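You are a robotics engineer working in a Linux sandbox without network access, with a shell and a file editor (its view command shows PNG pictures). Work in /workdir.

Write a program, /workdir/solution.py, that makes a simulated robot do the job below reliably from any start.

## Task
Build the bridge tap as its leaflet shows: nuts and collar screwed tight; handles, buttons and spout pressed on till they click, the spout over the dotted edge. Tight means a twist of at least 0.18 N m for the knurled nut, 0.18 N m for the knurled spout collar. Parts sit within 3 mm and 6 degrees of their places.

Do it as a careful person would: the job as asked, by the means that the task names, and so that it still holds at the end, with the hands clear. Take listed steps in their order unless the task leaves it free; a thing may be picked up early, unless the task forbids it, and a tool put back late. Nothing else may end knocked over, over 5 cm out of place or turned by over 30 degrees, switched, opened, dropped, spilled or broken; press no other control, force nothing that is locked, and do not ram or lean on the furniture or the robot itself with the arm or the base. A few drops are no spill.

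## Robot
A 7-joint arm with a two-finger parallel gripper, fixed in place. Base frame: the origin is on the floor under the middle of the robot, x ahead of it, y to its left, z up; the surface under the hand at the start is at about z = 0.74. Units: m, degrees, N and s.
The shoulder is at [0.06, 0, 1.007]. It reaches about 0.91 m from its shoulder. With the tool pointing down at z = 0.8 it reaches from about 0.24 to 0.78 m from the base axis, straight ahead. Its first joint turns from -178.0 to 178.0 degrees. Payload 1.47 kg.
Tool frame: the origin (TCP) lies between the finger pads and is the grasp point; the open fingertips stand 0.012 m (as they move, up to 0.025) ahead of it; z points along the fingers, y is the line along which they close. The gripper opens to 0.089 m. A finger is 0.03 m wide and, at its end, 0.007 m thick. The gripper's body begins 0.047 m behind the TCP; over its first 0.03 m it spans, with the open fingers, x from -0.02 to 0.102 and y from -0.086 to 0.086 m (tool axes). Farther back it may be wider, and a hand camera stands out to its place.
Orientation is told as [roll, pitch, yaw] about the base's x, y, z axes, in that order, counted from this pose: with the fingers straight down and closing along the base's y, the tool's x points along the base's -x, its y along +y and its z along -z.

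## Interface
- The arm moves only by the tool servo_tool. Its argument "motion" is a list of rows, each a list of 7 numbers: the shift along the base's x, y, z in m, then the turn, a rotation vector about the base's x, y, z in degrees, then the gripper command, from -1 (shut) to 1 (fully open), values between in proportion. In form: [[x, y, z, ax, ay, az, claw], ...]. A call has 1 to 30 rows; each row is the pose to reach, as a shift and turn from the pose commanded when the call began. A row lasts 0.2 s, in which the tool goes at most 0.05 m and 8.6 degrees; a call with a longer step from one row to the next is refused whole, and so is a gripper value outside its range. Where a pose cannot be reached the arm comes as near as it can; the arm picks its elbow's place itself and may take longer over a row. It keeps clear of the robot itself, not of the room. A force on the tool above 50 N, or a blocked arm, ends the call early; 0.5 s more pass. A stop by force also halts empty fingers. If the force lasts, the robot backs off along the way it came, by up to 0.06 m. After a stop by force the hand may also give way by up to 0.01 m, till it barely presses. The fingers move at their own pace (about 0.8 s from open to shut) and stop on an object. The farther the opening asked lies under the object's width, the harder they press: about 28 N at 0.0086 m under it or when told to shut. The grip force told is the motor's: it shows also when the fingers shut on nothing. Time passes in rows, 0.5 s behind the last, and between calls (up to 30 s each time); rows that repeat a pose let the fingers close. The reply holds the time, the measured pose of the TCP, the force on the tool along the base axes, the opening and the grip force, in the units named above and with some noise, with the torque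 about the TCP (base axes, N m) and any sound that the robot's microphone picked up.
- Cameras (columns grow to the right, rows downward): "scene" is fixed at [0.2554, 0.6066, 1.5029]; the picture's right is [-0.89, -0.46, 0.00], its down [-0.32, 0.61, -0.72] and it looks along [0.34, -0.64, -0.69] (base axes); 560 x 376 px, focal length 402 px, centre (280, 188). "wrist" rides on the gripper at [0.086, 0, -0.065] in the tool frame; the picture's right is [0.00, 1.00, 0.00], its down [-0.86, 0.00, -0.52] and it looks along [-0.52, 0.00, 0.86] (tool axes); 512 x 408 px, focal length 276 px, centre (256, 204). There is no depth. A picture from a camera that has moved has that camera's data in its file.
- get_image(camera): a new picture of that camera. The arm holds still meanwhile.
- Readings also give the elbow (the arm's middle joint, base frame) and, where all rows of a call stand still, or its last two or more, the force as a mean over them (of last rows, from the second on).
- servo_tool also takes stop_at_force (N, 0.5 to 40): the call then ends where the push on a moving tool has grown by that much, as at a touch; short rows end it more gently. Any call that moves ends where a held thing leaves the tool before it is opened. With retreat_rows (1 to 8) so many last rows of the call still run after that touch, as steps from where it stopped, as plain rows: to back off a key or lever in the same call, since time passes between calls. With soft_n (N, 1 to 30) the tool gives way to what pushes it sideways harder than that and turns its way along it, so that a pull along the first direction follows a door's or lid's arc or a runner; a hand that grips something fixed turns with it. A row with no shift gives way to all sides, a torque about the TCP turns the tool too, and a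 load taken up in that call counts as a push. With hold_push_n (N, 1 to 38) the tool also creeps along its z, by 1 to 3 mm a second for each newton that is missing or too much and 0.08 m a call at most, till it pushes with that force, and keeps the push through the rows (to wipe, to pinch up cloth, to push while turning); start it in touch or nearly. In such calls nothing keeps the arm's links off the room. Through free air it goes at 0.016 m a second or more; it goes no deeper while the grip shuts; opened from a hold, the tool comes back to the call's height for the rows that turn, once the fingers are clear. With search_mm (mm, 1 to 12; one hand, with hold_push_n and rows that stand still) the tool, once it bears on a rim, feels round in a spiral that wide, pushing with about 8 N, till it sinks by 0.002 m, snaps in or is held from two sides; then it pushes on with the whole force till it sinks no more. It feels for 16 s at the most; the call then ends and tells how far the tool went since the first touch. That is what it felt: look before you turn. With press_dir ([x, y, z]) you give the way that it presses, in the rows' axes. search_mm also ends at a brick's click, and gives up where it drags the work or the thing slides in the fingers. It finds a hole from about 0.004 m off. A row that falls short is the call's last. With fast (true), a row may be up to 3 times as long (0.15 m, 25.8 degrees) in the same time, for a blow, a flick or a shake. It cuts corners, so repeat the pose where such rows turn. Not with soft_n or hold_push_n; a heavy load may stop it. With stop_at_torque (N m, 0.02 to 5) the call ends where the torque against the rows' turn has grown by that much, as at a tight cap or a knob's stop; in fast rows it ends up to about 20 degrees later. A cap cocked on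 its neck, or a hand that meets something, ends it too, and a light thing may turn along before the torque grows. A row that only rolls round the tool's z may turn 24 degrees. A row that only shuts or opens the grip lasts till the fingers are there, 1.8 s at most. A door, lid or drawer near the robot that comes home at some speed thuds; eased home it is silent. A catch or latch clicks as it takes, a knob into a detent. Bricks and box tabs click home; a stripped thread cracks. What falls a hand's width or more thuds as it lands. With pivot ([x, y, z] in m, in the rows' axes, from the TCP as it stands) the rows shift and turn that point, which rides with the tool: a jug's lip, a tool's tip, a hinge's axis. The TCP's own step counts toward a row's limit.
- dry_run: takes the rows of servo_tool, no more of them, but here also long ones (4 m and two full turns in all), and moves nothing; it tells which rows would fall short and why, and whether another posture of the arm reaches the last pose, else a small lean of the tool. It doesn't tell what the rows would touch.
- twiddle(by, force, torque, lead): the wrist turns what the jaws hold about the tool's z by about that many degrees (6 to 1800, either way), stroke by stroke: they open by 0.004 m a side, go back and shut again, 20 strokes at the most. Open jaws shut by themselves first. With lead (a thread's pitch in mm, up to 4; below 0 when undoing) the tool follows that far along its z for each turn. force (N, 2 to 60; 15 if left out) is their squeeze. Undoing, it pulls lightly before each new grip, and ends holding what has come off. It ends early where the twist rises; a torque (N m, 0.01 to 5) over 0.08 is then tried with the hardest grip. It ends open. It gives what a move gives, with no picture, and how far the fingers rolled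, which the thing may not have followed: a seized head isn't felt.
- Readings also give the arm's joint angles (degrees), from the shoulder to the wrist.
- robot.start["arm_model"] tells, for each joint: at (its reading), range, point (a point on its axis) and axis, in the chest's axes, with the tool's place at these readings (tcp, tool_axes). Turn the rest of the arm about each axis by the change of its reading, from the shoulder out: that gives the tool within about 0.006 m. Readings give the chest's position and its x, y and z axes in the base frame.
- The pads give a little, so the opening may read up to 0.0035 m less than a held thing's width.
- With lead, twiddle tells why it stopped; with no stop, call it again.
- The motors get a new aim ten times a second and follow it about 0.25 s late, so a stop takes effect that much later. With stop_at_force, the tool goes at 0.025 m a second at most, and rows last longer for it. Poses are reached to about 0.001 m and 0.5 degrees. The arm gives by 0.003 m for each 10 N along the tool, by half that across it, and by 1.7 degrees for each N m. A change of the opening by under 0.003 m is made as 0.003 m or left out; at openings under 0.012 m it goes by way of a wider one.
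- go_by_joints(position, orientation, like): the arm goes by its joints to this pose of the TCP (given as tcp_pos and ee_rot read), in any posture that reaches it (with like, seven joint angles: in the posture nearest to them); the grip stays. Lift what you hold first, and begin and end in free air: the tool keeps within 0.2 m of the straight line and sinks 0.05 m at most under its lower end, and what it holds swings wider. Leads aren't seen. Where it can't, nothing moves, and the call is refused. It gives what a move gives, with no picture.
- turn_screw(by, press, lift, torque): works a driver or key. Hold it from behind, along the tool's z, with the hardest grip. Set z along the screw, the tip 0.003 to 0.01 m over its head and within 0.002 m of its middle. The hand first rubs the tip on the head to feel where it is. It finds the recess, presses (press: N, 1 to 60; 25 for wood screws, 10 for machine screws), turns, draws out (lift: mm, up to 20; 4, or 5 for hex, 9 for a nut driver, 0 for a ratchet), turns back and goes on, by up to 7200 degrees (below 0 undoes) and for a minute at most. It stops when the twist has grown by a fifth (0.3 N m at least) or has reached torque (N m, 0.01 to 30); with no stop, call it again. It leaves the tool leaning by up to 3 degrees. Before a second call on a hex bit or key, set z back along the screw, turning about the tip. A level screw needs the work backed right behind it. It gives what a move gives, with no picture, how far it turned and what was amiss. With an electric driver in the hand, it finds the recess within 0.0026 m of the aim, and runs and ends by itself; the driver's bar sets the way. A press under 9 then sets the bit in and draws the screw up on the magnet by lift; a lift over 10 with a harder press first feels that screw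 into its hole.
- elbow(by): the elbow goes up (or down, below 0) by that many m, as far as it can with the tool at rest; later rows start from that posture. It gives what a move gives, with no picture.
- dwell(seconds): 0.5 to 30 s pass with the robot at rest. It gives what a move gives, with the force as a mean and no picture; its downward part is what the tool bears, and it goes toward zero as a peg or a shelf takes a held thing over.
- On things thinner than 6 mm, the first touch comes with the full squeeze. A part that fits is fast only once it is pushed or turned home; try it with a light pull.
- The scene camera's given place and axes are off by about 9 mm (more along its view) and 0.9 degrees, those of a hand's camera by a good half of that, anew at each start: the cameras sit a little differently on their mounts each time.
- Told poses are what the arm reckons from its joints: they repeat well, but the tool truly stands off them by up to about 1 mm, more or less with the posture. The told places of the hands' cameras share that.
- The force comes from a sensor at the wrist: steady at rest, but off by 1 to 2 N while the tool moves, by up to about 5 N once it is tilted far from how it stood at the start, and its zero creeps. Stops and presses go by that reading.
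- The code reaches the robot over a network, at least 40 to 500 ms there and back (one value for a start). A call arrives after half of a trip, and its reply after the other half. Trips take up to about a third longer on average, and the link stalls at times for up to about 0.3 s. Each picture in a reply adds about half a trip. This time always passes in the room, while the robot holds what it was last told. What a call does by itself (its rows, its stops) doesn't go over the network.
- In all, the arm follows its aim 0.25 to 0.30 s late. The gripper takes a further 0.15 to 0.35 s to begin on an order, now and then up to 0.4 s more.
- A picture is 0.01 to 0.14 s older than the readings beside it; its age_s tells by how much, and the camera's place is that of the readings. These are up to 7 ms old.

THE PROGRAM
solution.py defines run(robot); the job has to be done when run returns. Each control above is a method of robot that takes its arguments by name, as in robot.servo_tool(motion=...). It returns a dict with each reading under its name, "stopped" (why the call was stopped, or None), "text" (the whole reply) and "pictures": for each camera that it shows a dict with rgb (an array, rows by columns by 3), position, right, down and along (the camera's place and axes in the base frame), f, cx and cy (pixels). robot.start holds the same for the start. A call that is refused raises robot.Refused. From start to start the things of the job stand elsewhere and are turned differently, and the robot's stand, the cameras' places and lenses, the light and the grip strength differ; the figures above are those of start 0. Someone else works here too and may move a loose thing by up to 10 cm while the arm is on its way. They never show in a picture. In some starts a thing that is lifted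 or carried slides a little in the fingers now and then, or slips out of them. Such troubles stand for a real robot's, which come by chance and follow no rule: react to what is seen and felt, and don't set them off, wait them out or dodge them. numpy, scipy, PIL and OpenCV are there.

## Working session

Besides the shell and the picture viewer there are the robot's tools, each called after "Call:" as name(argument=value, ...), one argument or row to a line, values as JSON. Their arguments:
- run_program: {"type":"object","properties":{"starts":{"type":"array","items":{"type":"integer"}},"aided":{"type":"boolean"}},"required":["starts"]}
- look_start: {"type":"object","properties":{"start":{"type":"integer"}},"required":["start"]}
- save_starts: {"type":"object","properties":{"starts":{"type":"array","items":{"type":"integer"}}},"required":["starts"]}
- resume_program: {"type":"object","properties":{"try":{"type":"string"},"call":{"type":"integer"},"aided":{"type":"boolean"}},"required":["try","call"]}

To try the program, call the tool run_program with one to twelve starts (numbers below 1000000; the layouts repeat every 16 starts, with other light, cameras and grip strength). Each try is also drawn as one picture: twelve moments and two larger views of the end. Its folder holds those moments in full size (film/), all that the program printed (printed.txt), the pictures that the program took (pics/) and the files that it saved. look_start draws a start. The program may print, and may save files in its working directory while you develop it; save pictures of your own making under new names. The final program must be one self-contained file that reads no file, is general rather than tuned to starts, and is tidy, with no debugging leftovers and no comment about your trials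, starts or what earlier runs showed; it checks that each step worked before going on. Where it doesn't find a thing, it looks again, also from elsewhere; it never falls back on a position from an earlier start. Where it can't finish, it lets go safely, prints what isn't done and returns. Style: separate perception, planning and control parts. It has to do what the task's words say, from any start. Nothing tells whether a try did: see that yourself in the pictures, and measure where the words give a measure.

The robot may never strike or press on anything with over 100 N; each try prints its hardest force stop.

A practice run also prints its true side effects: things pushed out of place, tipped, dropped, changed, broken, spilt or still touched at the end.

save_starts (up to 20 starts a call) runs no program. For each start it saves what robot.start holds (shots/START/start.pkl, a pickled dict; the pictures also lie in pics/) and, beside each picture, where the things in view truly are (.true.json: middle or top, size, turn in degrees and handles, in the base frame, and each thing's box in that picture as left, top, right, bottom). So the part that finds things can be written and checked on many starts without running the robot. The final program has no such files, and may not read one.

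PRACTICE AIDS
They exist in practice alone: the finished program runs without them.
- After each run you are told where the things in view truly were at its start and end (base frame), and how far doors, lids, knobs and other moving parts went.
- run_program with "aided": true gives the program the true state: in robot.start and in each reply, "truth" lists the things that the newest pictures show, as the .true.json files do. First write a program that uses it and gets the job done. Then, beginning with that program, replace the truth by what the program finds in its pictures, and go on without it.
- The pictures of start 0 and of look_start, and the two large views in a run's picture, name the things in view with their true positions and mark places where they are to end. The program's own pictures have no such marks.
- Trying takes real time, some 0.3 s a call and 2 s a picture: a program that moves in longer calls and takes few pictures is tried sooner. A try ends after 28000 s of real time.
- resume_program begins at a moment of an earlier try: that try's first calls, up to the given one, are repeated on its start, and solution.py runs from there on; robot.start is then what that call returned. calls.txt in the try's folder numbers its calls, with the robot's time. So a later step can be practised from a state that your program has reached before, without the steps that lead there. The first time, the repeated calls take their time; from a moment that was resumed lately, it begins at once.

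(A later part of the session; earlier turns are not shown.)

```bash
cd /workdir; ls; ls src dev; wc -l src/*; cat solution.py; cat dev/stub_inject.py; cat dev/harness.py
```

```text
dev
mont.py
pics
runs
shots
solution.py
src
start0
v
dev:
__pycache__
ba.py
base.py
build.py
collect.py
data.py
dims.py
dims2.py
ed.py
exp.py
exp_arm.py
exp_drag.py
exp_fric.py
exp_top.py
handov.py
harness.py
lay.py
lib0.py
lib1.py
mk_sp.py
rect.py
replay.py
resume.py
runs
sm.py
st.py
st2.py
stub_inject.py
t_arm.py
t_cal.py
t_col.py
t_fix.py
t_held.py
t_leaf.py
t_map.py
t_map2.py
t_mem.py
t_one.py
t_plan.py
t_prof.py
t_rec.py
t_ring.py
t_sl.py
t_sp.py
t_sp2.py
t_stat.py
t_v.py
t_x.py
t_y.py
t_z.py

src:
00_head.py
10_geometry.py
20_shapes.py
22_kit.py
25_hand.py
30_view.py
34_body.py
36_search.py
38_scene.py
50_kinematics.py
55_paths.py
58_grasps.py
70_control.py
80_observer.py
90_job.py
    42 src/00_head.py
   171 src/10_geometry.py
   139 src/20_shapes.py
   147 src/22_kit.py
    49 src/25_hand.py
   210 src/30_view.py
    85 src/34_body.py
   181 src/36_search.py
   197 src/38_scene.py
    98 src/50_kinematics.py
   115 src/55_paths.py
   230 src/58_grasps.py
   242 src/70_control.py
   252 src/80_observer.py
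   374 src/90_job.py
  2532 total
exec(open('/workdir/dev/exp_top.py').read())
VERBOSE=('press','drag')
INJECT=True
exec(compile(open('/workdir/dev/harness.py').read(),'/workdir/dev/harness.py','exec'))
# development wrapper: runs src/*.py with tracing and saves every view
import sys,glob,pickle,time,traceback,functools,os
G=globals()
for f in sorted(glob.glob('/workdir/src/*.py')): exec(compile(open(f).read(),f,'exec'),G)
np.set_printoptions(precision=1,suppress=True,linewidth=200)
S=dict(shots=[],b=None,truth={},calls=0,depth=0)
def fmt(v):
    if isinstance(v,Part): return '<%s %s tilt %.0f %s>'%(v.kind.name,(v.middle*1e3).round(1),tilt_of(v.pose),'e%.0f'%v.evidence)
    if isinstance(v,(Step,Kind)): return v.name
    if isinstance(v,Grasp): return '<g w%.0f/%.0f lean %.0f>'%(v.width*1e3,v.opening*1e3,lean_of(v.pose))
    if isinstance(v,View): return 'view'
    if isinstance(v,np.ndarray) and v.shape==(4,4): return '%s t%.0f y%.0f'%((position(v)*1e3).round(1),tilt_of(v),yaw_of(v))
    if isinstance(v,np.ndarray): return '' if v.size==7 else str((v*1e3).round(1))
    if isinstance(v,(tuple,list)): return '('+', '.join(map(fmt,v))+')'
    if isinstance(v,float): return '%.4f'%v
    return getattr(v,'__name__',None) or str(v)
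def state():
    a=S['b'].arm; r=a.reading
    return 'tcp %s w%.1f F%s'%((position(a.pose)*1e3).round(1),a.opening*1e3,a.force.round(0))
def trace(cls,name,st=False):
    f=getattr(cls,name)
    @functools.wraps(f)
    def g(self,*a,**k):
        t=time.process_time(); c=S['calls']
        try: r=f(self,*a,**k)
        except (Setback,Unfinished) as e:
            print('#%d %ds %s(%s) !! %s | %s'%(S['calls'],S['b'].arm.reading['time_s'],name,', '.join(map(fmt,a)),e,state())); raise
        print('#%d %ds %s(%s) -> %s %s%s'%(S['calls'],S['b'].arm.reading['time_s'],name,', '.join(map(fmt,a)),fmt(r) if r is not None else '',state() if st else '',' cpu%.0f'%(time.process_time()-t) if time.process_time()-t>4 else '')); return r
    setattr(cls,name,g)
for n in('feel_down','press','screw','grip'): trace(Arm,n,True)
for n in('upright','restanding','slanted','dragging','above_bead'): trace(GraspPlanner,n)
for n in('inspect','sweep','survey','search_below','uprightness','examine','search_slab','doubt_all'): trace(Observer,n)
for n in('hover_over','hindrance','press_on_top','regrip','free_seat'): trace(Builder,n)
trace(Mover,'put_down',True); trace(Mover,'drag',True)
_snap=Observer.snap
def snap(self):
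    v=_snap(self); fr=[f.name for f in traceback.extract_stack() if '/src/' in f.filename]; b=S['b']
    tag=[n for n in fr if n not in('look','look_over','keep_trying','build','run','mount','fetch')]
    S['shots'].append(dict(S['pic'],tag='/'.join(tag),tool=v.tool,opening=v.opening,truth=S['last_truth'],step=len(LEAFLET)-len(b.to_do),corr=self.camera.correction.copy(),body=b.scene.body,call=S['calls'],
        held=b.arm.held and (b.arm.held.kind.name,b.arm.held.pose.copy()),joints=b.arm.joints)); return v
Observer.snap=snap
TN={'valve seat':'seat','red cartridge':'red tap','blue cartridge':'blue tap','knurled nut':'nut','valve shroud':'shroud','cross handle':'handle','red button':'red index','blue button':'blue index','spout bush':'bush','spout collar':'collar','spout':'swan'}
def true_near(p,name=None):
    T=[t for t in S['last_truth'] or [] if not t['name'].startswith('tap ') and (name is None or TN[name] in t['name'])]
    if not T: return 'true ?'
    t=min(T,key=lambda t:norm(np.array(t['centre'])-p)); return ' TRUE %s d%s tilt %s yaw %s'%(t['name'] if name is None else '',((np.array(t['centre'])-p)*1e3).round(1),t.get('tilt'),t.get('yaw'))
def after(cls,name,msg):
    f=getattr(cls,name)
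    def g(self,*a,**k):
        b=S['b']; pre=(b.scene.body,b.arm.held and b.arm.held.pose.copy())
        try: return f(self,*a,**k)
        finally: print('   ',name,msg(b,pre,*a))
    setattr(cls,name,g)
K=np.array([1e3,1e3,1e3,1,1,1])
after(Observer,'locate_body',lambda b,pre,v:step_between(pre[0],b.scene.body)*K)
after(Observer,'locate_held',lambda b,pre,v:'%s ref %s %s'%(step_between(pre[1],b.arm.held.pose)*K,b.observer.slip_at_grip is not None and b.observer.slip_at_grip*[1e3,1,1e3],true_near(apply(v.tool,b.arm.held.middle[None])[0],b.arm.held.kind.name)))
after(Observer,'confirm',lambda b,pre,p:fmt(p)+true_near(p.middle))

class Spy:
    def __init__(s,r): s.r=r; s.start=r.start; s.Refused=r.Refused
    def __getattr__(s,n):
        def g(**k):
            S['calls']+=1
            try: r=getattr(s.r,n)(**k)
            except s.r.Refused as e: print('   REFUSED',n,str(e)[:200]); raise
            if n=='get_image': S['pic']=r['pictures']['wrist']; S['last_truth']=r.get('truth')
            h=[l for l in r['text'].splitlines() if l.startswith('heard') or 'out of reach' in l]
            if h or (r.get('stopped') and 'as much as was asked' not in r['stopped']): print('   #%d'%S['calls'],n,r.get('stopped'),h,r.get('fingers rolled',''))
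            return r
        return g
FIRST=G.get('FIRST',0); VERBOSE=G.get('VERBOSE',())
_survey=Observer.survey
def survey(self):
    _survey(self); b=S['b']
    while len(LEAFLET)-len(b.to_do)<FIRST:
        st=b.to_do.pop(0); b.scene.mounted.append(Part(st.kind,st.place))
Observer.survey=survey
_slide=Arm.slide
def slide(self,*a,**k):
    r=_slide(self,*a,**k)
    if sys._getframe(1).f_code.co_name in VERBOSE: print('      ',sys._getframe(1).f_code.co_name,state(),np.round(self.reading['wrist_torque'],2).tolist())
    return r
Arm.slide=slide
_init=Builder.__init__
def init(self,robot): _init(self,robot); S['b']=self
Builder.__init__=init
import random
def inject(start):
    R=random.Random(str(start['pictures']['scene']['position'])); todo={'weak':{14,R.choice([2,3,8,9,10,12])},'slip':{R.choice([0,3,5,7,9,11,12,13])}|({14} if R.random()<.5 else set()),'screw':{R.choice([4,5,13])}}
    print('INJECT',todo); idx=lambda:len(LEAFLET)-len(S['b'].to_do)
    def due(k):
        if idx() in todo[k]: todo[k].remove(idx()); print('   INJECTED',k); return True
    f1=Builder.fasten
    def fasten(self,step,home):
        if due('weak'): self.arm.open_to(self.arm.grasp.opening); self.arm.withdraw(.05); raise Setback('INJECTED not home')
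        if due('screw'): self.arm.screw(self.TIGHT,self.THREAD_PITCH,1); self.arm.withdraw(.05); raise Setback('INJECTED not tight')
        return f1(self,step,home)
    Builder.fasten=fasten
    f2=Observer.locate_held
    def locate_held(self,view):
        f2(self,view)
        if due('slip'): raise Setback('INJECTED slip')
    Observer.locate_held=locate_held
_run=run
def run(robot):
    out=sys.stdout; sys.stdout=open('log.txt','w',buffering=1); err=''
    if G.get('INJECT'): inject(robot.start)
    try: _run(Spy(robot))
    except Exception as e: traceback.print_exc(file=sys.stdout); err=repr(e)
    finally:
        pickle.dump(dict(shots=S['shots'],start=robot.start),open('data.pkl','wb')); sys.stdout=out
        L=open('log.txt').read().splitlines(); print('mounted',sum(l.startswith('mounted') for l in L),'retries',sum(l.startswith('trying') for l in L),[l[:100] for l in L if l.startswith('stopped')],err,'t%d rss%d'%(S['b'].arm.reading['time_s'],__import__('resource').getrusage(0).ru_maxrss/1024))
```

```bash
cd /workdir; cat src/00_head.py src/10_geometry.py src/20_shapes.py src/22_kit.py src/25_hand.py
```

```text
"""Builds the bridge tap from its kit of loose parts.

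The file has six parts:
  geometry    poses and rotations
  models      the shapes of the kit and of the hand
  perception  finds things by laying their outlines and colours over the wrist camera's pictures
  planning    kinematics, clearance, viewpoints, grasps and paths
  control     free moves, guarded moves, gripping, pressing and screwing
  job         the leaflet's steps, each of them checked

Lengths are in metres and angles in degrees, except where a table says millimetres.
"""
from collections import Counter
from contextlib import suppress
from copy import copy
from dataclasses import dataclass, field, replace
from functools import cached_property, lru_cache
from itertools import islice, product

import cv2
import numpy as np
from scipy import ndimage
from scipy.optimize import least_squares
from scipy.sparse.csgraph import dijkstra
from scipy.spatial import ConvexHull
from scipy.spatial.transform import Rotation

MM = 0.001
X, Y, Z = np.eye(3)


class Setback(Exception):
    """A step did not work, and may be tried again after a fresh look."""


class Bump(Setback):
    """The arm has met something that it didn't know of."""


class Unfinished(Exception):
    """The job cannot be carried on."""


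# ======================================================================================
# Geometry. A pose is a 4 x 4 matrix; every function here also takes stacks of them.
# ======================================================================================

def norm(vectors):
    return np.linalg.norm(vectors, axis=-1)


def unit(vectors):
    vectors = np.asarray(vectors, float)
    return vectors / np.maximum(norm(vectors), 1e-12)[..., None]


def angle_between(a, b):
    return np.degrees(np.arccos(np.clip((unit(a) * unit(b)).sum(-1), -1, 1)))


def wrapped(angle, period=360):
    return (angle + period / 2) % period - period / 2


def grid(*ranges):
    """All combinations of the given values, one flat array for each range."""
    return [values.ravel() for values in np.meshgrid(*ranges, indexing="ij")]


def shift(x=0.0, y=0.0, z=0.0):
    x, y, z = np.broadcast_arrays(x, y, z)
    poses = np.tile(np.eye(4), x.shape + (1, 1))
    poses[..., :3, 3] = np.stack([x, y, z], -1)
    return poses


def shift_by(vectors):
    return shift(*np.moveaxis(np.asarray(vectors, float), -1, 0))


def turn_by(rotation_vectors):
    vectors = np.asarray(rotation_vectors, float)
    poses = np.tile(np.eye(4), vectors.shape[:-1] + (1, 1))
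    matrices = Rotation.from_rotvec(vectors.reshape(-1, 3), degrees=True).as_matrix()
    poses[..., :3, :3] = matrices.reshape(vectors.shape[:-1] + (3, 3))
    return poses


def turn(axis, angle):
    return turn_by(np.asarray(angle, float)[..., None] * axis)


def turn_onto(a, b):
    """The shortest turn that takes direction a to direction b."""
    return turn_by(unit(np.cross(a, b) + 1e-9 * X) * angle_between(a, b)[..., None])


def position(poses):
    return poses[..., :3, 3]


def axis_of(poses):
    return poses[..., :3, 2]


def tilt_of(poses):
    return angle_between(axis_of(poses), Z)


def lean_of(tools):
    return angle_between(axis_of(tools), -Z)


def yaw_of(poses):
    return np.degrees(np.arctan2(poses[..., 1, 0], poses[..., 0, 0]))


def placed_at(poses, points):
    """The same orientations at other positions."""
    return shift_by(points - position(poses)) @ poses


def inverse(poses):
    return np.linalg.inv(poses)


def apply(poses, points):
    return points @ np.swapaxes(poses[..., :3, :3], -1, -2) + poses[..., None, :3, 3]


def nudged(poses, steps):
    """Poses shifted by steps[:3] and turned about their own origins by steps[3:], in base axes."""
    steps = np.asarray(steps, float)
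    return placed_at(turn_by(steps[..., 3:]) @ poses, position(poses) + steps[..., :3])


def step_between(start, end):
    """The steps for which nudged(start, steps) is end."""
    turns = end[..., :3, :3] @ np.swapaxes(start[..., :3, :3], -1, -2)
    vectors = Rotation.from_matrix(turns.reshape(-1, 3, 3)).as_rotvec(degrees=True)
    return np.concatenate([position(end) - position(start), vectors.reshape(turns.shape[:-1])], -1)


def sphere_directions(count):
    """Unit vectors spread evenly over the sphere."""
    z = 1 - (2 * np.arange(count) + 1) / count
    around = np.arange(count) * np.pi * (3 - np.sqrt(5))
    return np.stack([np.sqrt(1 - z * z) * np.cos(around), np.sqrt(1 - z * z) * np.sin(around), z], -1)


@dataclass
class Solid:
    """A box or a cylinder about its z, used to keep clear of things and to test lines of sight."""
    pose: np.ndarray
    half: np.ndarray
    is_round: bool = False

    def moved(self, pose):
        return Solid(pose @ self.pose, self.half, self.is_round)

    def distance(self, points):
        """Signed distance of the points from the surface."""
        x, y, z = np.moveaxis(np.abs((points - position(self.pose)) @ self.pose[:3, :3]), -1, 0)
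        if self.is_round:
            excess = [np.hypot(x, y) - self.half[0], z - self.half[2]]
        else:
            excess = [x - self.half[0], y - self.half[1], z - self.half[2]]
        outside = np.sqrt(sum(np.maximum(e, 0) ** 2 for e in excess))
        return outside + np.minimum(np.maximum.reduce(excess), 0)

    def skin(self, spacing):
        """Points on the surface, no farther apart than spacing."""
        x, y, z = [np.linspace(-h, h, int(np.ceil(2 * h / spacing)) + 1) for h in self.half]
        if self.is_round:
            around, z = grid(np.linspace(0, 2 * np.pi, max(12, 3 * len(x)), endpoint=False), z)
            points = np.stack([self.half[0] * np.cos(around), self.half[0] * np.sin(around), z], -1)
        else:
            points = np.stack(grid(x, y, z), -1)
            points = points[(np.abs(points) > self.half - 1e-6).any(1)]
        return apply(self.pose, points)

    def corners(self):
        """Points whose convex hull is the solid, or nearly so."""
        rim = turn(Z, np.arange(0, 360, 30))[:, :2, 0] if self.is_round else product((-1, 1), repeat=2)
        return apply(self.pose, np.array([(x, y, z) for x, y in rim for z in (-1, 1)]) * self.half)


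def box(xs, ys, zs):
    """A box from its bounds in millimetres."""
    bounds = np.sort(np.array([xs, ys, zs], float)) * MM
    return Solid(shift_by(bounds.mean(1)), np.diff(bounds)[:, 0] / 2)


def cylinder(radius, zs, x=0, y=0):
    """An upright cylinder from its measures in millimetres."""
    return Solid(shift(x * MM, y * MM, np.mean(zs) * MM), np.array([radius, radius, np.ptp(zs) / 2]) * MM, True)


def moved(solids, pose):
    return [solid.moved(pose) for solid in solids]


def distance_to(solids, points, horizon=0.05):
    """Signed distance of each point from the nearest solid, up to the horizon."""
    distances = np.full(points.shape[:-1], horizon)
    flat = points.reshape(-1, 3)
    low, high = flat.min(0) - horizon, flat.max(0) + horizon
    for solid in solids:
        extent = np.abs(solid.pose[:3, :3]) @ solid.half
        if (position(solid.pose) + extent > low).all() and (position(solid.pose) - extent < high).all():
            distances = np.minimum(distances, solid.distance(points))
    return distances


# ======================================================================================
# Models
# ======================================================================================

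# Surface finishes. HIDDEN shows nothing of use; chrome counts as MIRRORED_WOOD where it mirrors the ground.
HIDDEN, CHROME, MIRRORED_WOOD, BRASS, RED, BLUE, WHITE, BLACK = range(8)


@dataclass
class Outline:
    """What a shape shows toward one direction: points along its edges, and points on its faces."""
    points: np.ndarray
    tangents: np.ndarray
    length: np.ndarray
    face_points: np.ndarray
    finishes: np.ndarray
    reflections: np.ndarray
    area: np.ndarray


@dataclass
class Shape:
    """A surface as closely spaced points. Points on a crease carry its tangent."""
    points: np.ndarray
    normals: np.ndarray
    creases: np.ndarray
    finishes: np.ndarray
    spacing: float

    DIRECTIONS = sphere_directions(260)

    def __add__(self, other):
        return Shape(*(np.concatenate([getattr(self, name), getattr(other, name)])
                       for name in ("points", "normals", "creases", "finishes")), max(self.spacing, other.spacing))

    def moved(self, pose):
        rotation = pose[:3, :3].T
        return Shape(apply(pose, self.points), self.normals @ rotation, self.creases @ rotation,
                     self.finishes, self.spacing)

    def seamless(self, height):
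        """The shape without the creases at that height, in millimetres, where it only joins another."""
        return replace(self, creases=self.creases * (np.abs(self.points[:, 2:] - height * MM) > 1e-6))

    def outline(self, eye, edge_count=None, face_count=40):
        """The creases, limbs and faces that are visible from the eye's position."""
        sights = unit(eye - self.points)
        flat = (self.points - eye) @ turn_onto(Z, eye - self.middle)[:3, :3]
        flat[:, :2] *= norm(eye - self.middle) / np.maximum(-flat[:, 2:], 0.03)
        cells = self._cells(flat, 1.5 * self.spacing)
        nearest = np.full(cells.max() + 1, -np.inf)
        np.maximum.at(nearest, cells, flat[:, 2])
        is_crease = self.creases.any(1)
        depth = np.maximum(5.5 * self.spacing, 0.06 * np.ptp(self.points[:, 2]) * ~is_crease)      # long limbs graze
        visible = flat[:, 2] > nearest[cells] - depth
        facing = (self.normals * sights).sum(1)
        is_edge = np.where(is_crease, facing > -0.05, np.abs(facing) < 0.06)
        edges = np.flatnonzero(visible & is_edge & (self.finishes != HIDDEN))
        edges = edges[np.argsort(np.where(is_crease, 0, np.abs(facing))[edges], kind="stable")]
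        cell_size = 2 * self.spacing
        edges = np.sort(edges[np.unique(self._cells(flat[edges], cell_size), return_index=True)[1]])
        faces = np.flatnonzero(visible & ~is_crease & (facing > 0.2))
        faces = faces[np.unique(cells[faces], return_index=True)[1]]
        length, area = 0.8 * len(edges) * cell_size, len(faces) * (1.5 * self.spacing) ** 2
        edges, faces = self._thinned(edges, edge_count or len(edges)), self._thinned(faces, face_count)
        tangents = np.where(is_crease[edges, None], self.creases[edges], np.cross(self.normals[edges], sights[edges]))
        reflections = 2 * facing[faces, None] * self.normals[faces] - sights[faces]
        return Outline(self.points[edges], unit(tangents), length,
                       self.points[faces], self.finishes[faces], reflections, area)

    @cached_property
    def outlines(self):
        """The outlines as seen from far away in each of DIRECTIONS, stacked."""
        each = [vars(self.outline(self.middle + 100 * direction, 72)).values() for direction in self.DIRECTIONS]
        return Outline(*map(np.array, zip(*each)))

    @cached_property
    def middle(self):
        return (self.points.min(0) + self.points.max(0)) / 2

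    @cached_property
    def hull(self):
        """The outermost points: those on which the shape can rest."""
        return self.points[np.unique(np.argmax(sphere_directions(48) @ self.points.T, 1))]

    @staticmethod
    def _cells(flat, size):
        index = ((flat[:, :2] - flat[:, :2].min(0)) / size).astype(int)
        return index[:, 0] * (index[:, 1].max() + 1) + index[:, 1]

    @staticmethod
    def _thinned(indices, count):
        return indices[((np.arange(count) + 0.5) * len(indices) / count).astype(int)]


def lathe(*runs, spacing=0.6):
    """A shape turned about z. Each run is a finish and (radius, height) corners in millimetres.

    The profile goes outward along the underside and inward along the top. Sharp corners become creases.
    """
    rings = []
    for finish, *corners in runs:
        corners = np.array(corners, float)
        ways = unit(np.diff(corners, axis=0))
        normals = np.stack([ways[:, 1], -ways[:, 0]], -1)
        sharp = np.r_[True, (ways[:-1] * ways[1:]).sum(1) < 0.85, True]
        for i, normal in enumerate(normals):
            ends = [normal if sharp[i + k] else unit(normal + normals[i + 2 * k - 1]) for k in (0, 1)]
            count = int(np.ceil(norm(corners[i + 1] - corners[i]) / spacing))
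            for share in (np.arange(count) + 0.5) / count:
                rings.append((*(corners[i] + share * (corners[i + 1] - corners[i])),
                              *unit(ends[0] + share * (ends[1] - ends[0])), False, finish))
            rings += [(*corners[i + k], *normal, True, finish) for k in (0, 1) if sharp[i + k] and corners[i + k, 0]]
    counts = [max(60, int(2 * np.pi * ring[0] / spacing)) for ring in rings]
    radius, height, outward, upward, is_crease, finishes = np.repeat(np.array(rings), counts, axis=0).T[..., None]
    around = np.concatenate([np.arange(count) * 2 * np.pi / count for count in counts])
    radial = np.stack([np.cos(around), np.sin(around), 0 * around], -1)
    return Shape((radius * radial + height * Z) * MM, outward * radial + upward * Z, is_crease * np.cross(Z, radial),
                 finishes[:, 0].astype(int), spacing * MM)


def arch(bend_radius, radius, finish, spacing=0.9):
    """Half a ring of tube that rises from the origin and comes down on the x axis, in millimetres."""
    along, around = grid(np.arange(0, np.pi, spacing / (bend_radius + radius)),
                         np.arange(0, 2 * np.pi, spacing / radius))
    spoke = np.stack([-np.cos(along), 0 * along, np.sin(along)], -1)
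    normals = spoke * np.cos(around)[:, None] + Y * np.sin(around)[:, None]
    return Shape((bend_radius * (X + spoke) + radius * normals) * MM, normals, 0 * normals,
                 np.full(len(normals), finish), spacing * MM)


def plate(half_x, half_y, finish, spacing):
    """A level rectangle about the origin, in millimetres."""
    x, y = grid(np.linspace(-1, 1, int(2 * half_x / spacing) + 1), np.linspace(-1, 1, int(2 * half_y / spacing) + 1))
    creases = np.where((np.abs(x) == 1)[:, None], Y, (np.abs(y) == 1)[:, None] * X)
    return Shape(np.stack([x * half_x, y * half_y, 0 * x], -1) * MM, np.tile(Z, (len(x), 1)), creases,
                 np.full(len(x), finish), spacing * MM)


@dataclass
class Band:
    """Where a part may be gripped: a stretch along its z, in millimetres."""
    radius: float
    low: float
    high: float
    spins: tuple = tuple(range(0, 360, 15))      # the turns about z at which the pads may close along y
    offset: float = 0.0                          # of the pads' touch along x

    @property
    def width(self):
        return 2 * self.radius * MM


@dataclass(eq=False)
class Kind:
    """A kind of loose part. Its frame has the origin at its foot and z along its axis, as it is mounted."""
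    name: str
    shape: Shape
    solids: list
    bands: list                  # the first is the one by which it is mounted
    period: int = 0              # the turn about its axis after which it looks the same; 0 if it is round
    two_faced: bool = False      # looks the same either way up, but for a small chamfer at its foot

    @cached_property
    def height(self):
        return self.shape.points[:, 2].max()

    @property
    def flip(self):
        """The pose, in its own frame, in which it fills the same space upside down."""
        return shift(z=self.height) @ turn(X, 180)

    @cached_property
    def skin(self):
        """A few hundred points that outline it."""
        return np.concatenate([self.shape.hull, self.shape.points[::len(self.shape.points) // 240]])


def cartridge(name, colour):
    shape = lathe((colour, (0, 0.3), (11.9, 0.3), (11.9, 21.8), (6.6, 21.8)),
                  (BRASS, (6.6, 21.8), (6.6, 29.7), (3.9, 29.7), (3.9, 53.5), (0, 53.5)))
    return Kind(name, shape, [cylinder(12, (0, 22)), cylinder(6.5, (22, 54))], [Band(4, 31, 54), Band(12, 0, 22)])


def button(name, colour):
    shape = lathe((WHITE, (0, 0), (6, 0), (6, 5)),
                  (colour, (6, 5), (10.5, 5), (10.5, 12.5), (7.5, 14.4), (4, 15.6), (0, 16)))
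    return Kind(name, shape, [cylinder(10.5, (0, 16))], [Band(10.5, 5, 12.5)])


def cross_handle():
    shape = lathe((CHROME, (4.5, 0), (11.1, 0), (11.1, 27.9), (6.6, 27.9)), (HIDDEN, (6.6, 27.9), (6.3, 22), (0, 22)),
                  (HIDDEN, (0, 18), (4.5, 18), (4.5, 0)))
    arm = lathe((CHROME, (4, 10.5), (3.4, 21.3), (5.5, 21.3), (5.5, 23.6), (4.7, 25.2),
                 (3.2, 26.3), (1.6, 26.8), (0, 27)))
    solids = [cylinder(11, (0, 28))]
    for angle in (0, 90, 180, 270):
        pose = turn(Z, angle) @ shift(z=18 * MM) @ turn(Y, 90)
        shape += arm.moved(pose)
        solids.append(cylinder(5.5, (10, 27)).moved(pose))
    square, diagonal = (0, 90, 180, 270), (45, 135, 225, 315)
    return Kind("cross handle", shape, solids,
                [Band(11.1, 22, 28), Band(27, 16, 20, square), Band(21.1, 16, 20, diagonal, 14.5)], period=90)


def spigot(top):
    """The spout's lower end, with its two O-rings and its bead, up to that height."""
    return lathe((BRASS, (0, 0), (7.6, 0), (8, 1), (8, 6.8)), (BLACK, (8.2, 6.8), (8.2, 9)),
                 (BRASS, (8, 9), (8, 13.8)), (BLACK, (8.2, 13.8), (8.2, 16)), (BRASS, (8, 16), (8, 42)),
                 (CHROME, (8, 42), (11, 42), (11.9, 44), (11.9, 47), (10, 51), (10, top)), spacing=0.9).seamless(top)


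def swan_neck():
    """The spout; its outlet lies along x."""
    outlet = lathe((CHROME, (0, 122.5), (11.5, 122.5), (11.5, 138), (9.8, 138), (9.8, 151)), spacing=0.9).seamless(151)
    shape = spigot(151) + arch(55, 9.8, CHROME).moved(shift(z=151 * MM)) + outlet.moved(shift(110 * MM))
    bends = [cylinder(10, (-12, 12)).moved(shift(55 * MM, 0, 152 * MM) @ turn(Y, angle) @ shift(-55 * MM))
             for angle in range(10, 180, 20)]
    return Kind("spout", shape, [cylinder(11, (0, 152)), cylinder(11, (122, 152), x=110)] + bends,
                [Band(10, 55, 165)], period=360)


SEAT = Kind("valve seat", lathe((WHITE, (4.4, 0), (11, 0), (12, 1), (12, 10), (4.4, 10)),
                                (HIDDEN, (4.4, 10), (4.4, 0))),
            [cylinder(12, (0, 10))], [Band(12, 0, 10)], two_faced=True)
BUSH = Kind("spout bush",
            lathe((BLACK, (8.8, 0), (10.1, 0), (11, 0.9), (11, 12), (8.8, 12), (8.2, 11.4), (8.2, 0.6), (8.8, 0))),
            [cylinder(11, (0, 12))], [Band(11, 0, 12)], two_faced=True)
NUT = Kind("knurled nut", lathe((BRASS, (15.3, 0), (18.2, 0), (18.2, 13), (7.2, 13)),
                                (HIDDEN, (7.2, 13), (7.2, 10), (15.3, 10), (15.3, 0))),
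           [cylinder(18.5, (0, 13))], [Band(18.3, 0, 13)])
SHROUD = Kind("valve shroud",
              lathe((CHROME, (20, 0), (22, 0), (22, 13), (21.7, 16.5), (20.5, 20), (18.2, 23),
                     (15, 25.2), (11, 26.5), (7.3, 27)),
                    (HIDDEN, (7.3, 27), (7.3, 25), (13, 24), (18, 20), (20, 13), (20, 0))),
              [cylinder(22, (0, 27))], [Band(22, 0, 15)])
COLLAR = Kind("spout collar", lathe((CHROME, (14.5, 0), (17.8, 0), (17.8, 20.9), (9.8, 20.9), (8.7, 19.4)),
                                    (HIDDEN, (8.7, 19.4), (8.7, 14), (14.5, 14), (14.5, 0))),
              [cylinder(18, (0, 21))], [Band(17.8, 0, 21)])
RED_CARTRIDGE, BLUE_CARTRIDGE = cartridge("red cartridge", RED), cartridge("blue cartridge", BLUE)
RED_BUTTON, BLUE_BUTTON = button("red button", RED), button("blue button", BLUE)
HANDLE, SPOUT = cross_handle(), swan_neck()
SPOUT_SWEEP = [cylinder(16, (0, 120)), cylinder(132, (105, 260))]      # holds it however it sits in its socket
SPIGOT = replace(SPOUT, shape=spigot(60))      # what the camera sees best of the held spout
ARCH_TOP = shift(0.055, 0, 0.217) @ turn(Z, 90)      # in the spout's frame, with x across the tube
SMALL_KINDS = [SEAT, RED_CARTRIDGE, BLUE_CARTRIDGE, NUT, SHROUD, HANDLE, RED_BUTTON, BLUE_BUTTON, BUSH, COLLAR]

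# The tap body's frame: the origin is on the board under its middle, the dotted edge lies toward -x
# and the red dot toward +y.
NOMINAL_BOARD_HEIGHT = 0.752
RED_SIDE, MIDDLE, BLUE_SIDE = 90, 0, -90
DOTS = {RED: np.array([-42, RED_SIDE, 50]) * MM, BLUE: np.array([-42, BLUE_SIDE, 50]) * MM}
BODY_SOLIDS = ([box((-54, 54), (-129, 129), (0, 49.5)), box((-10, 10), (-90, 90), (66, 92)),
                cylinder(17.5, (66, 109.5)), cylinder(13, (109, 122))]
               + [cylinder(radius, zs, y=y) for y in (RED_SIDE, BLUE_SIDE)
                  for radius, zs in ((21.5, (50, 99.5)), (14.5, (99, 111)))])


def body_edges():
    """Points and tangents along the body's plainest edges: socket rims and shoulders, dots and slab."""
    circles = [(0, MIDDLE, 123.1, 13.6), (0, MIDDLE, 123.1, 11.15), (0, MIDDLE, 110, 18.1)]
    for y in (RED_SIDE, BLUE_SIDE):
        circles += [(0, y, 112.1, 15.2), (0, y, 112.1, 13.05), (0, y, 100, 22.15), (-42, y, 50, 8.05)]
    radial = turn(Z, np.arange(0, 360, 9))[:, :3, 0]
    slab = plate(54.2, 129.6, HIDDEN, 6).moved(shift(z=50 * MM))
    rim = slab.creases.any(1)
    rings = [(np.array(middle) + radius * radial) * MM for *middle, radius in circles]
    return (np.concatenate(rings + [slab.points[rim]]),
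            np.concatenate([np.cross(Z, radial)] * len(circles) + [slab.creases[rim]]))


BODY_EDGES = body_edges()


# The board's frame lies like the body's. The spout's stand is part of the board.
BOARD_THICKNESS = 0.012
BOARD_TOP = plate(125, 370, HIDDEN, 12)
STAND_SOLIDS = [box((68, 108), (-230, -190), (0, 35)), box((73, 103), (-335, -305), (0, 125))]
SPOUT_ON_STAND = shift(0.088, -0.21, 0.003) @ turn(Z, -90)

# The leaflet's frame is on the table under the middle of its lower edge, with x toward its back.
LEAFLET_SHEET = plate(148.5, 210, WHITE, 8)
LEAFLET_LEAN = shift(z=0.005) @ turn(Y, -60.3) @ shift(0.1485)
LEAFLET_SOLIDS = [box((-152, 150), (-216, 216), (-12, 1)).moved(LEAFLET_LEAN),
                  box((70, 198), (-216, 216), (0, 120)), box((120, 180), (-216, 216), (0, 215))]

DOWN = turn(Y, 180)          # the tool's orientation at roll, pitch and yaw zero
CAMERA_PLACE = np.array([0.086, 0, -0.065])      # roughly, in the tool frame
FULL_OPENING = 0.0889


def tip_reach(opening):
    """How far the fingertips stand ahead of the TCP; the fingers swing on a 55 mm linkage."""
    return np.sqrt(0.055 ** 2 - (opening / 2 - 0.009) ** 2) - 0.0299


def finger_solids(opening):
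    """Fingers and their linkage in the tool frame."""
    y, tip = opening / 2 / MM, tip_reach(opening) / MM
    solids = []
    for side in (1, -1):
        for half_width, ys, zs in ((15, (y, y + 6.5), (tip - 17, tip)),
                                   (15, (y, y + 12), (tip - 40, tip - 17)),
                                   (18, (y + 3, y + 20), (tip - 56, tip - 38)),
                                   (18, (y + 5, y + 34), (tip - 68, tip - 50)),
                                   (18, (12, y + 42), (-75, tip - 64))):
            solids.append(box((-half_width, half_width), side * np.array(ys), zs))
    return solids


PALM_SOLIDS = [box((-22, 22), (-50, 50), (-85, -47)), box((-37, 37), (-52, 52), (-160, -85)),
               box((-62, -22), (-20, 20), (-125, -68)), box((58, 110), (-23, 23), (-112, -47)),
               box((37, 85), (-22, 22), (-132, -108)), cylinder(46, (-250, -160))]


@lru_cache(maxsize=None)
def _hand_points(opening_mm):
    fingers = [solid.skin(0.008 if i % 5 < 2 else 0.018)
               for i, solid in enumerate(finger_solids(opening_mm * MM))]
    return np.concatenate(fingers + [solid.skin(0.02) for solid in PALM_SOLIDS])


def hand_points(opening):
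    """Points on the skin of the hand in the tool frame."""
    return _hand_points(round(opening / MM))


def fingertip_edges(opening):
    """Points and tangents along the fingertips' outline as the wrist camera sees it, in the tool frame."""
    ends = np.array([[(15, 2.2, -1.6), (15, 5.2, -1.6)], [(15, 7.45, -3), (15, 7.45, -14)],
                     [(11, 0, -1.45), (-11, 0, -1.45)], [(-15, 0.4, -5), (-15, 0.4, -20)]]) * MM
    ends = ends + [0, opening / 2, tip_reach(opening)]
    ends = np.concatenate([ends, ends * [1, -1, 1]])
    return (np.linspace(ends[:, 0], ends[:, 1], 6).reshape(-1, 3), np.tile(unit(ends[:, 1] - ends[:, 0]), (6, 1)))
```

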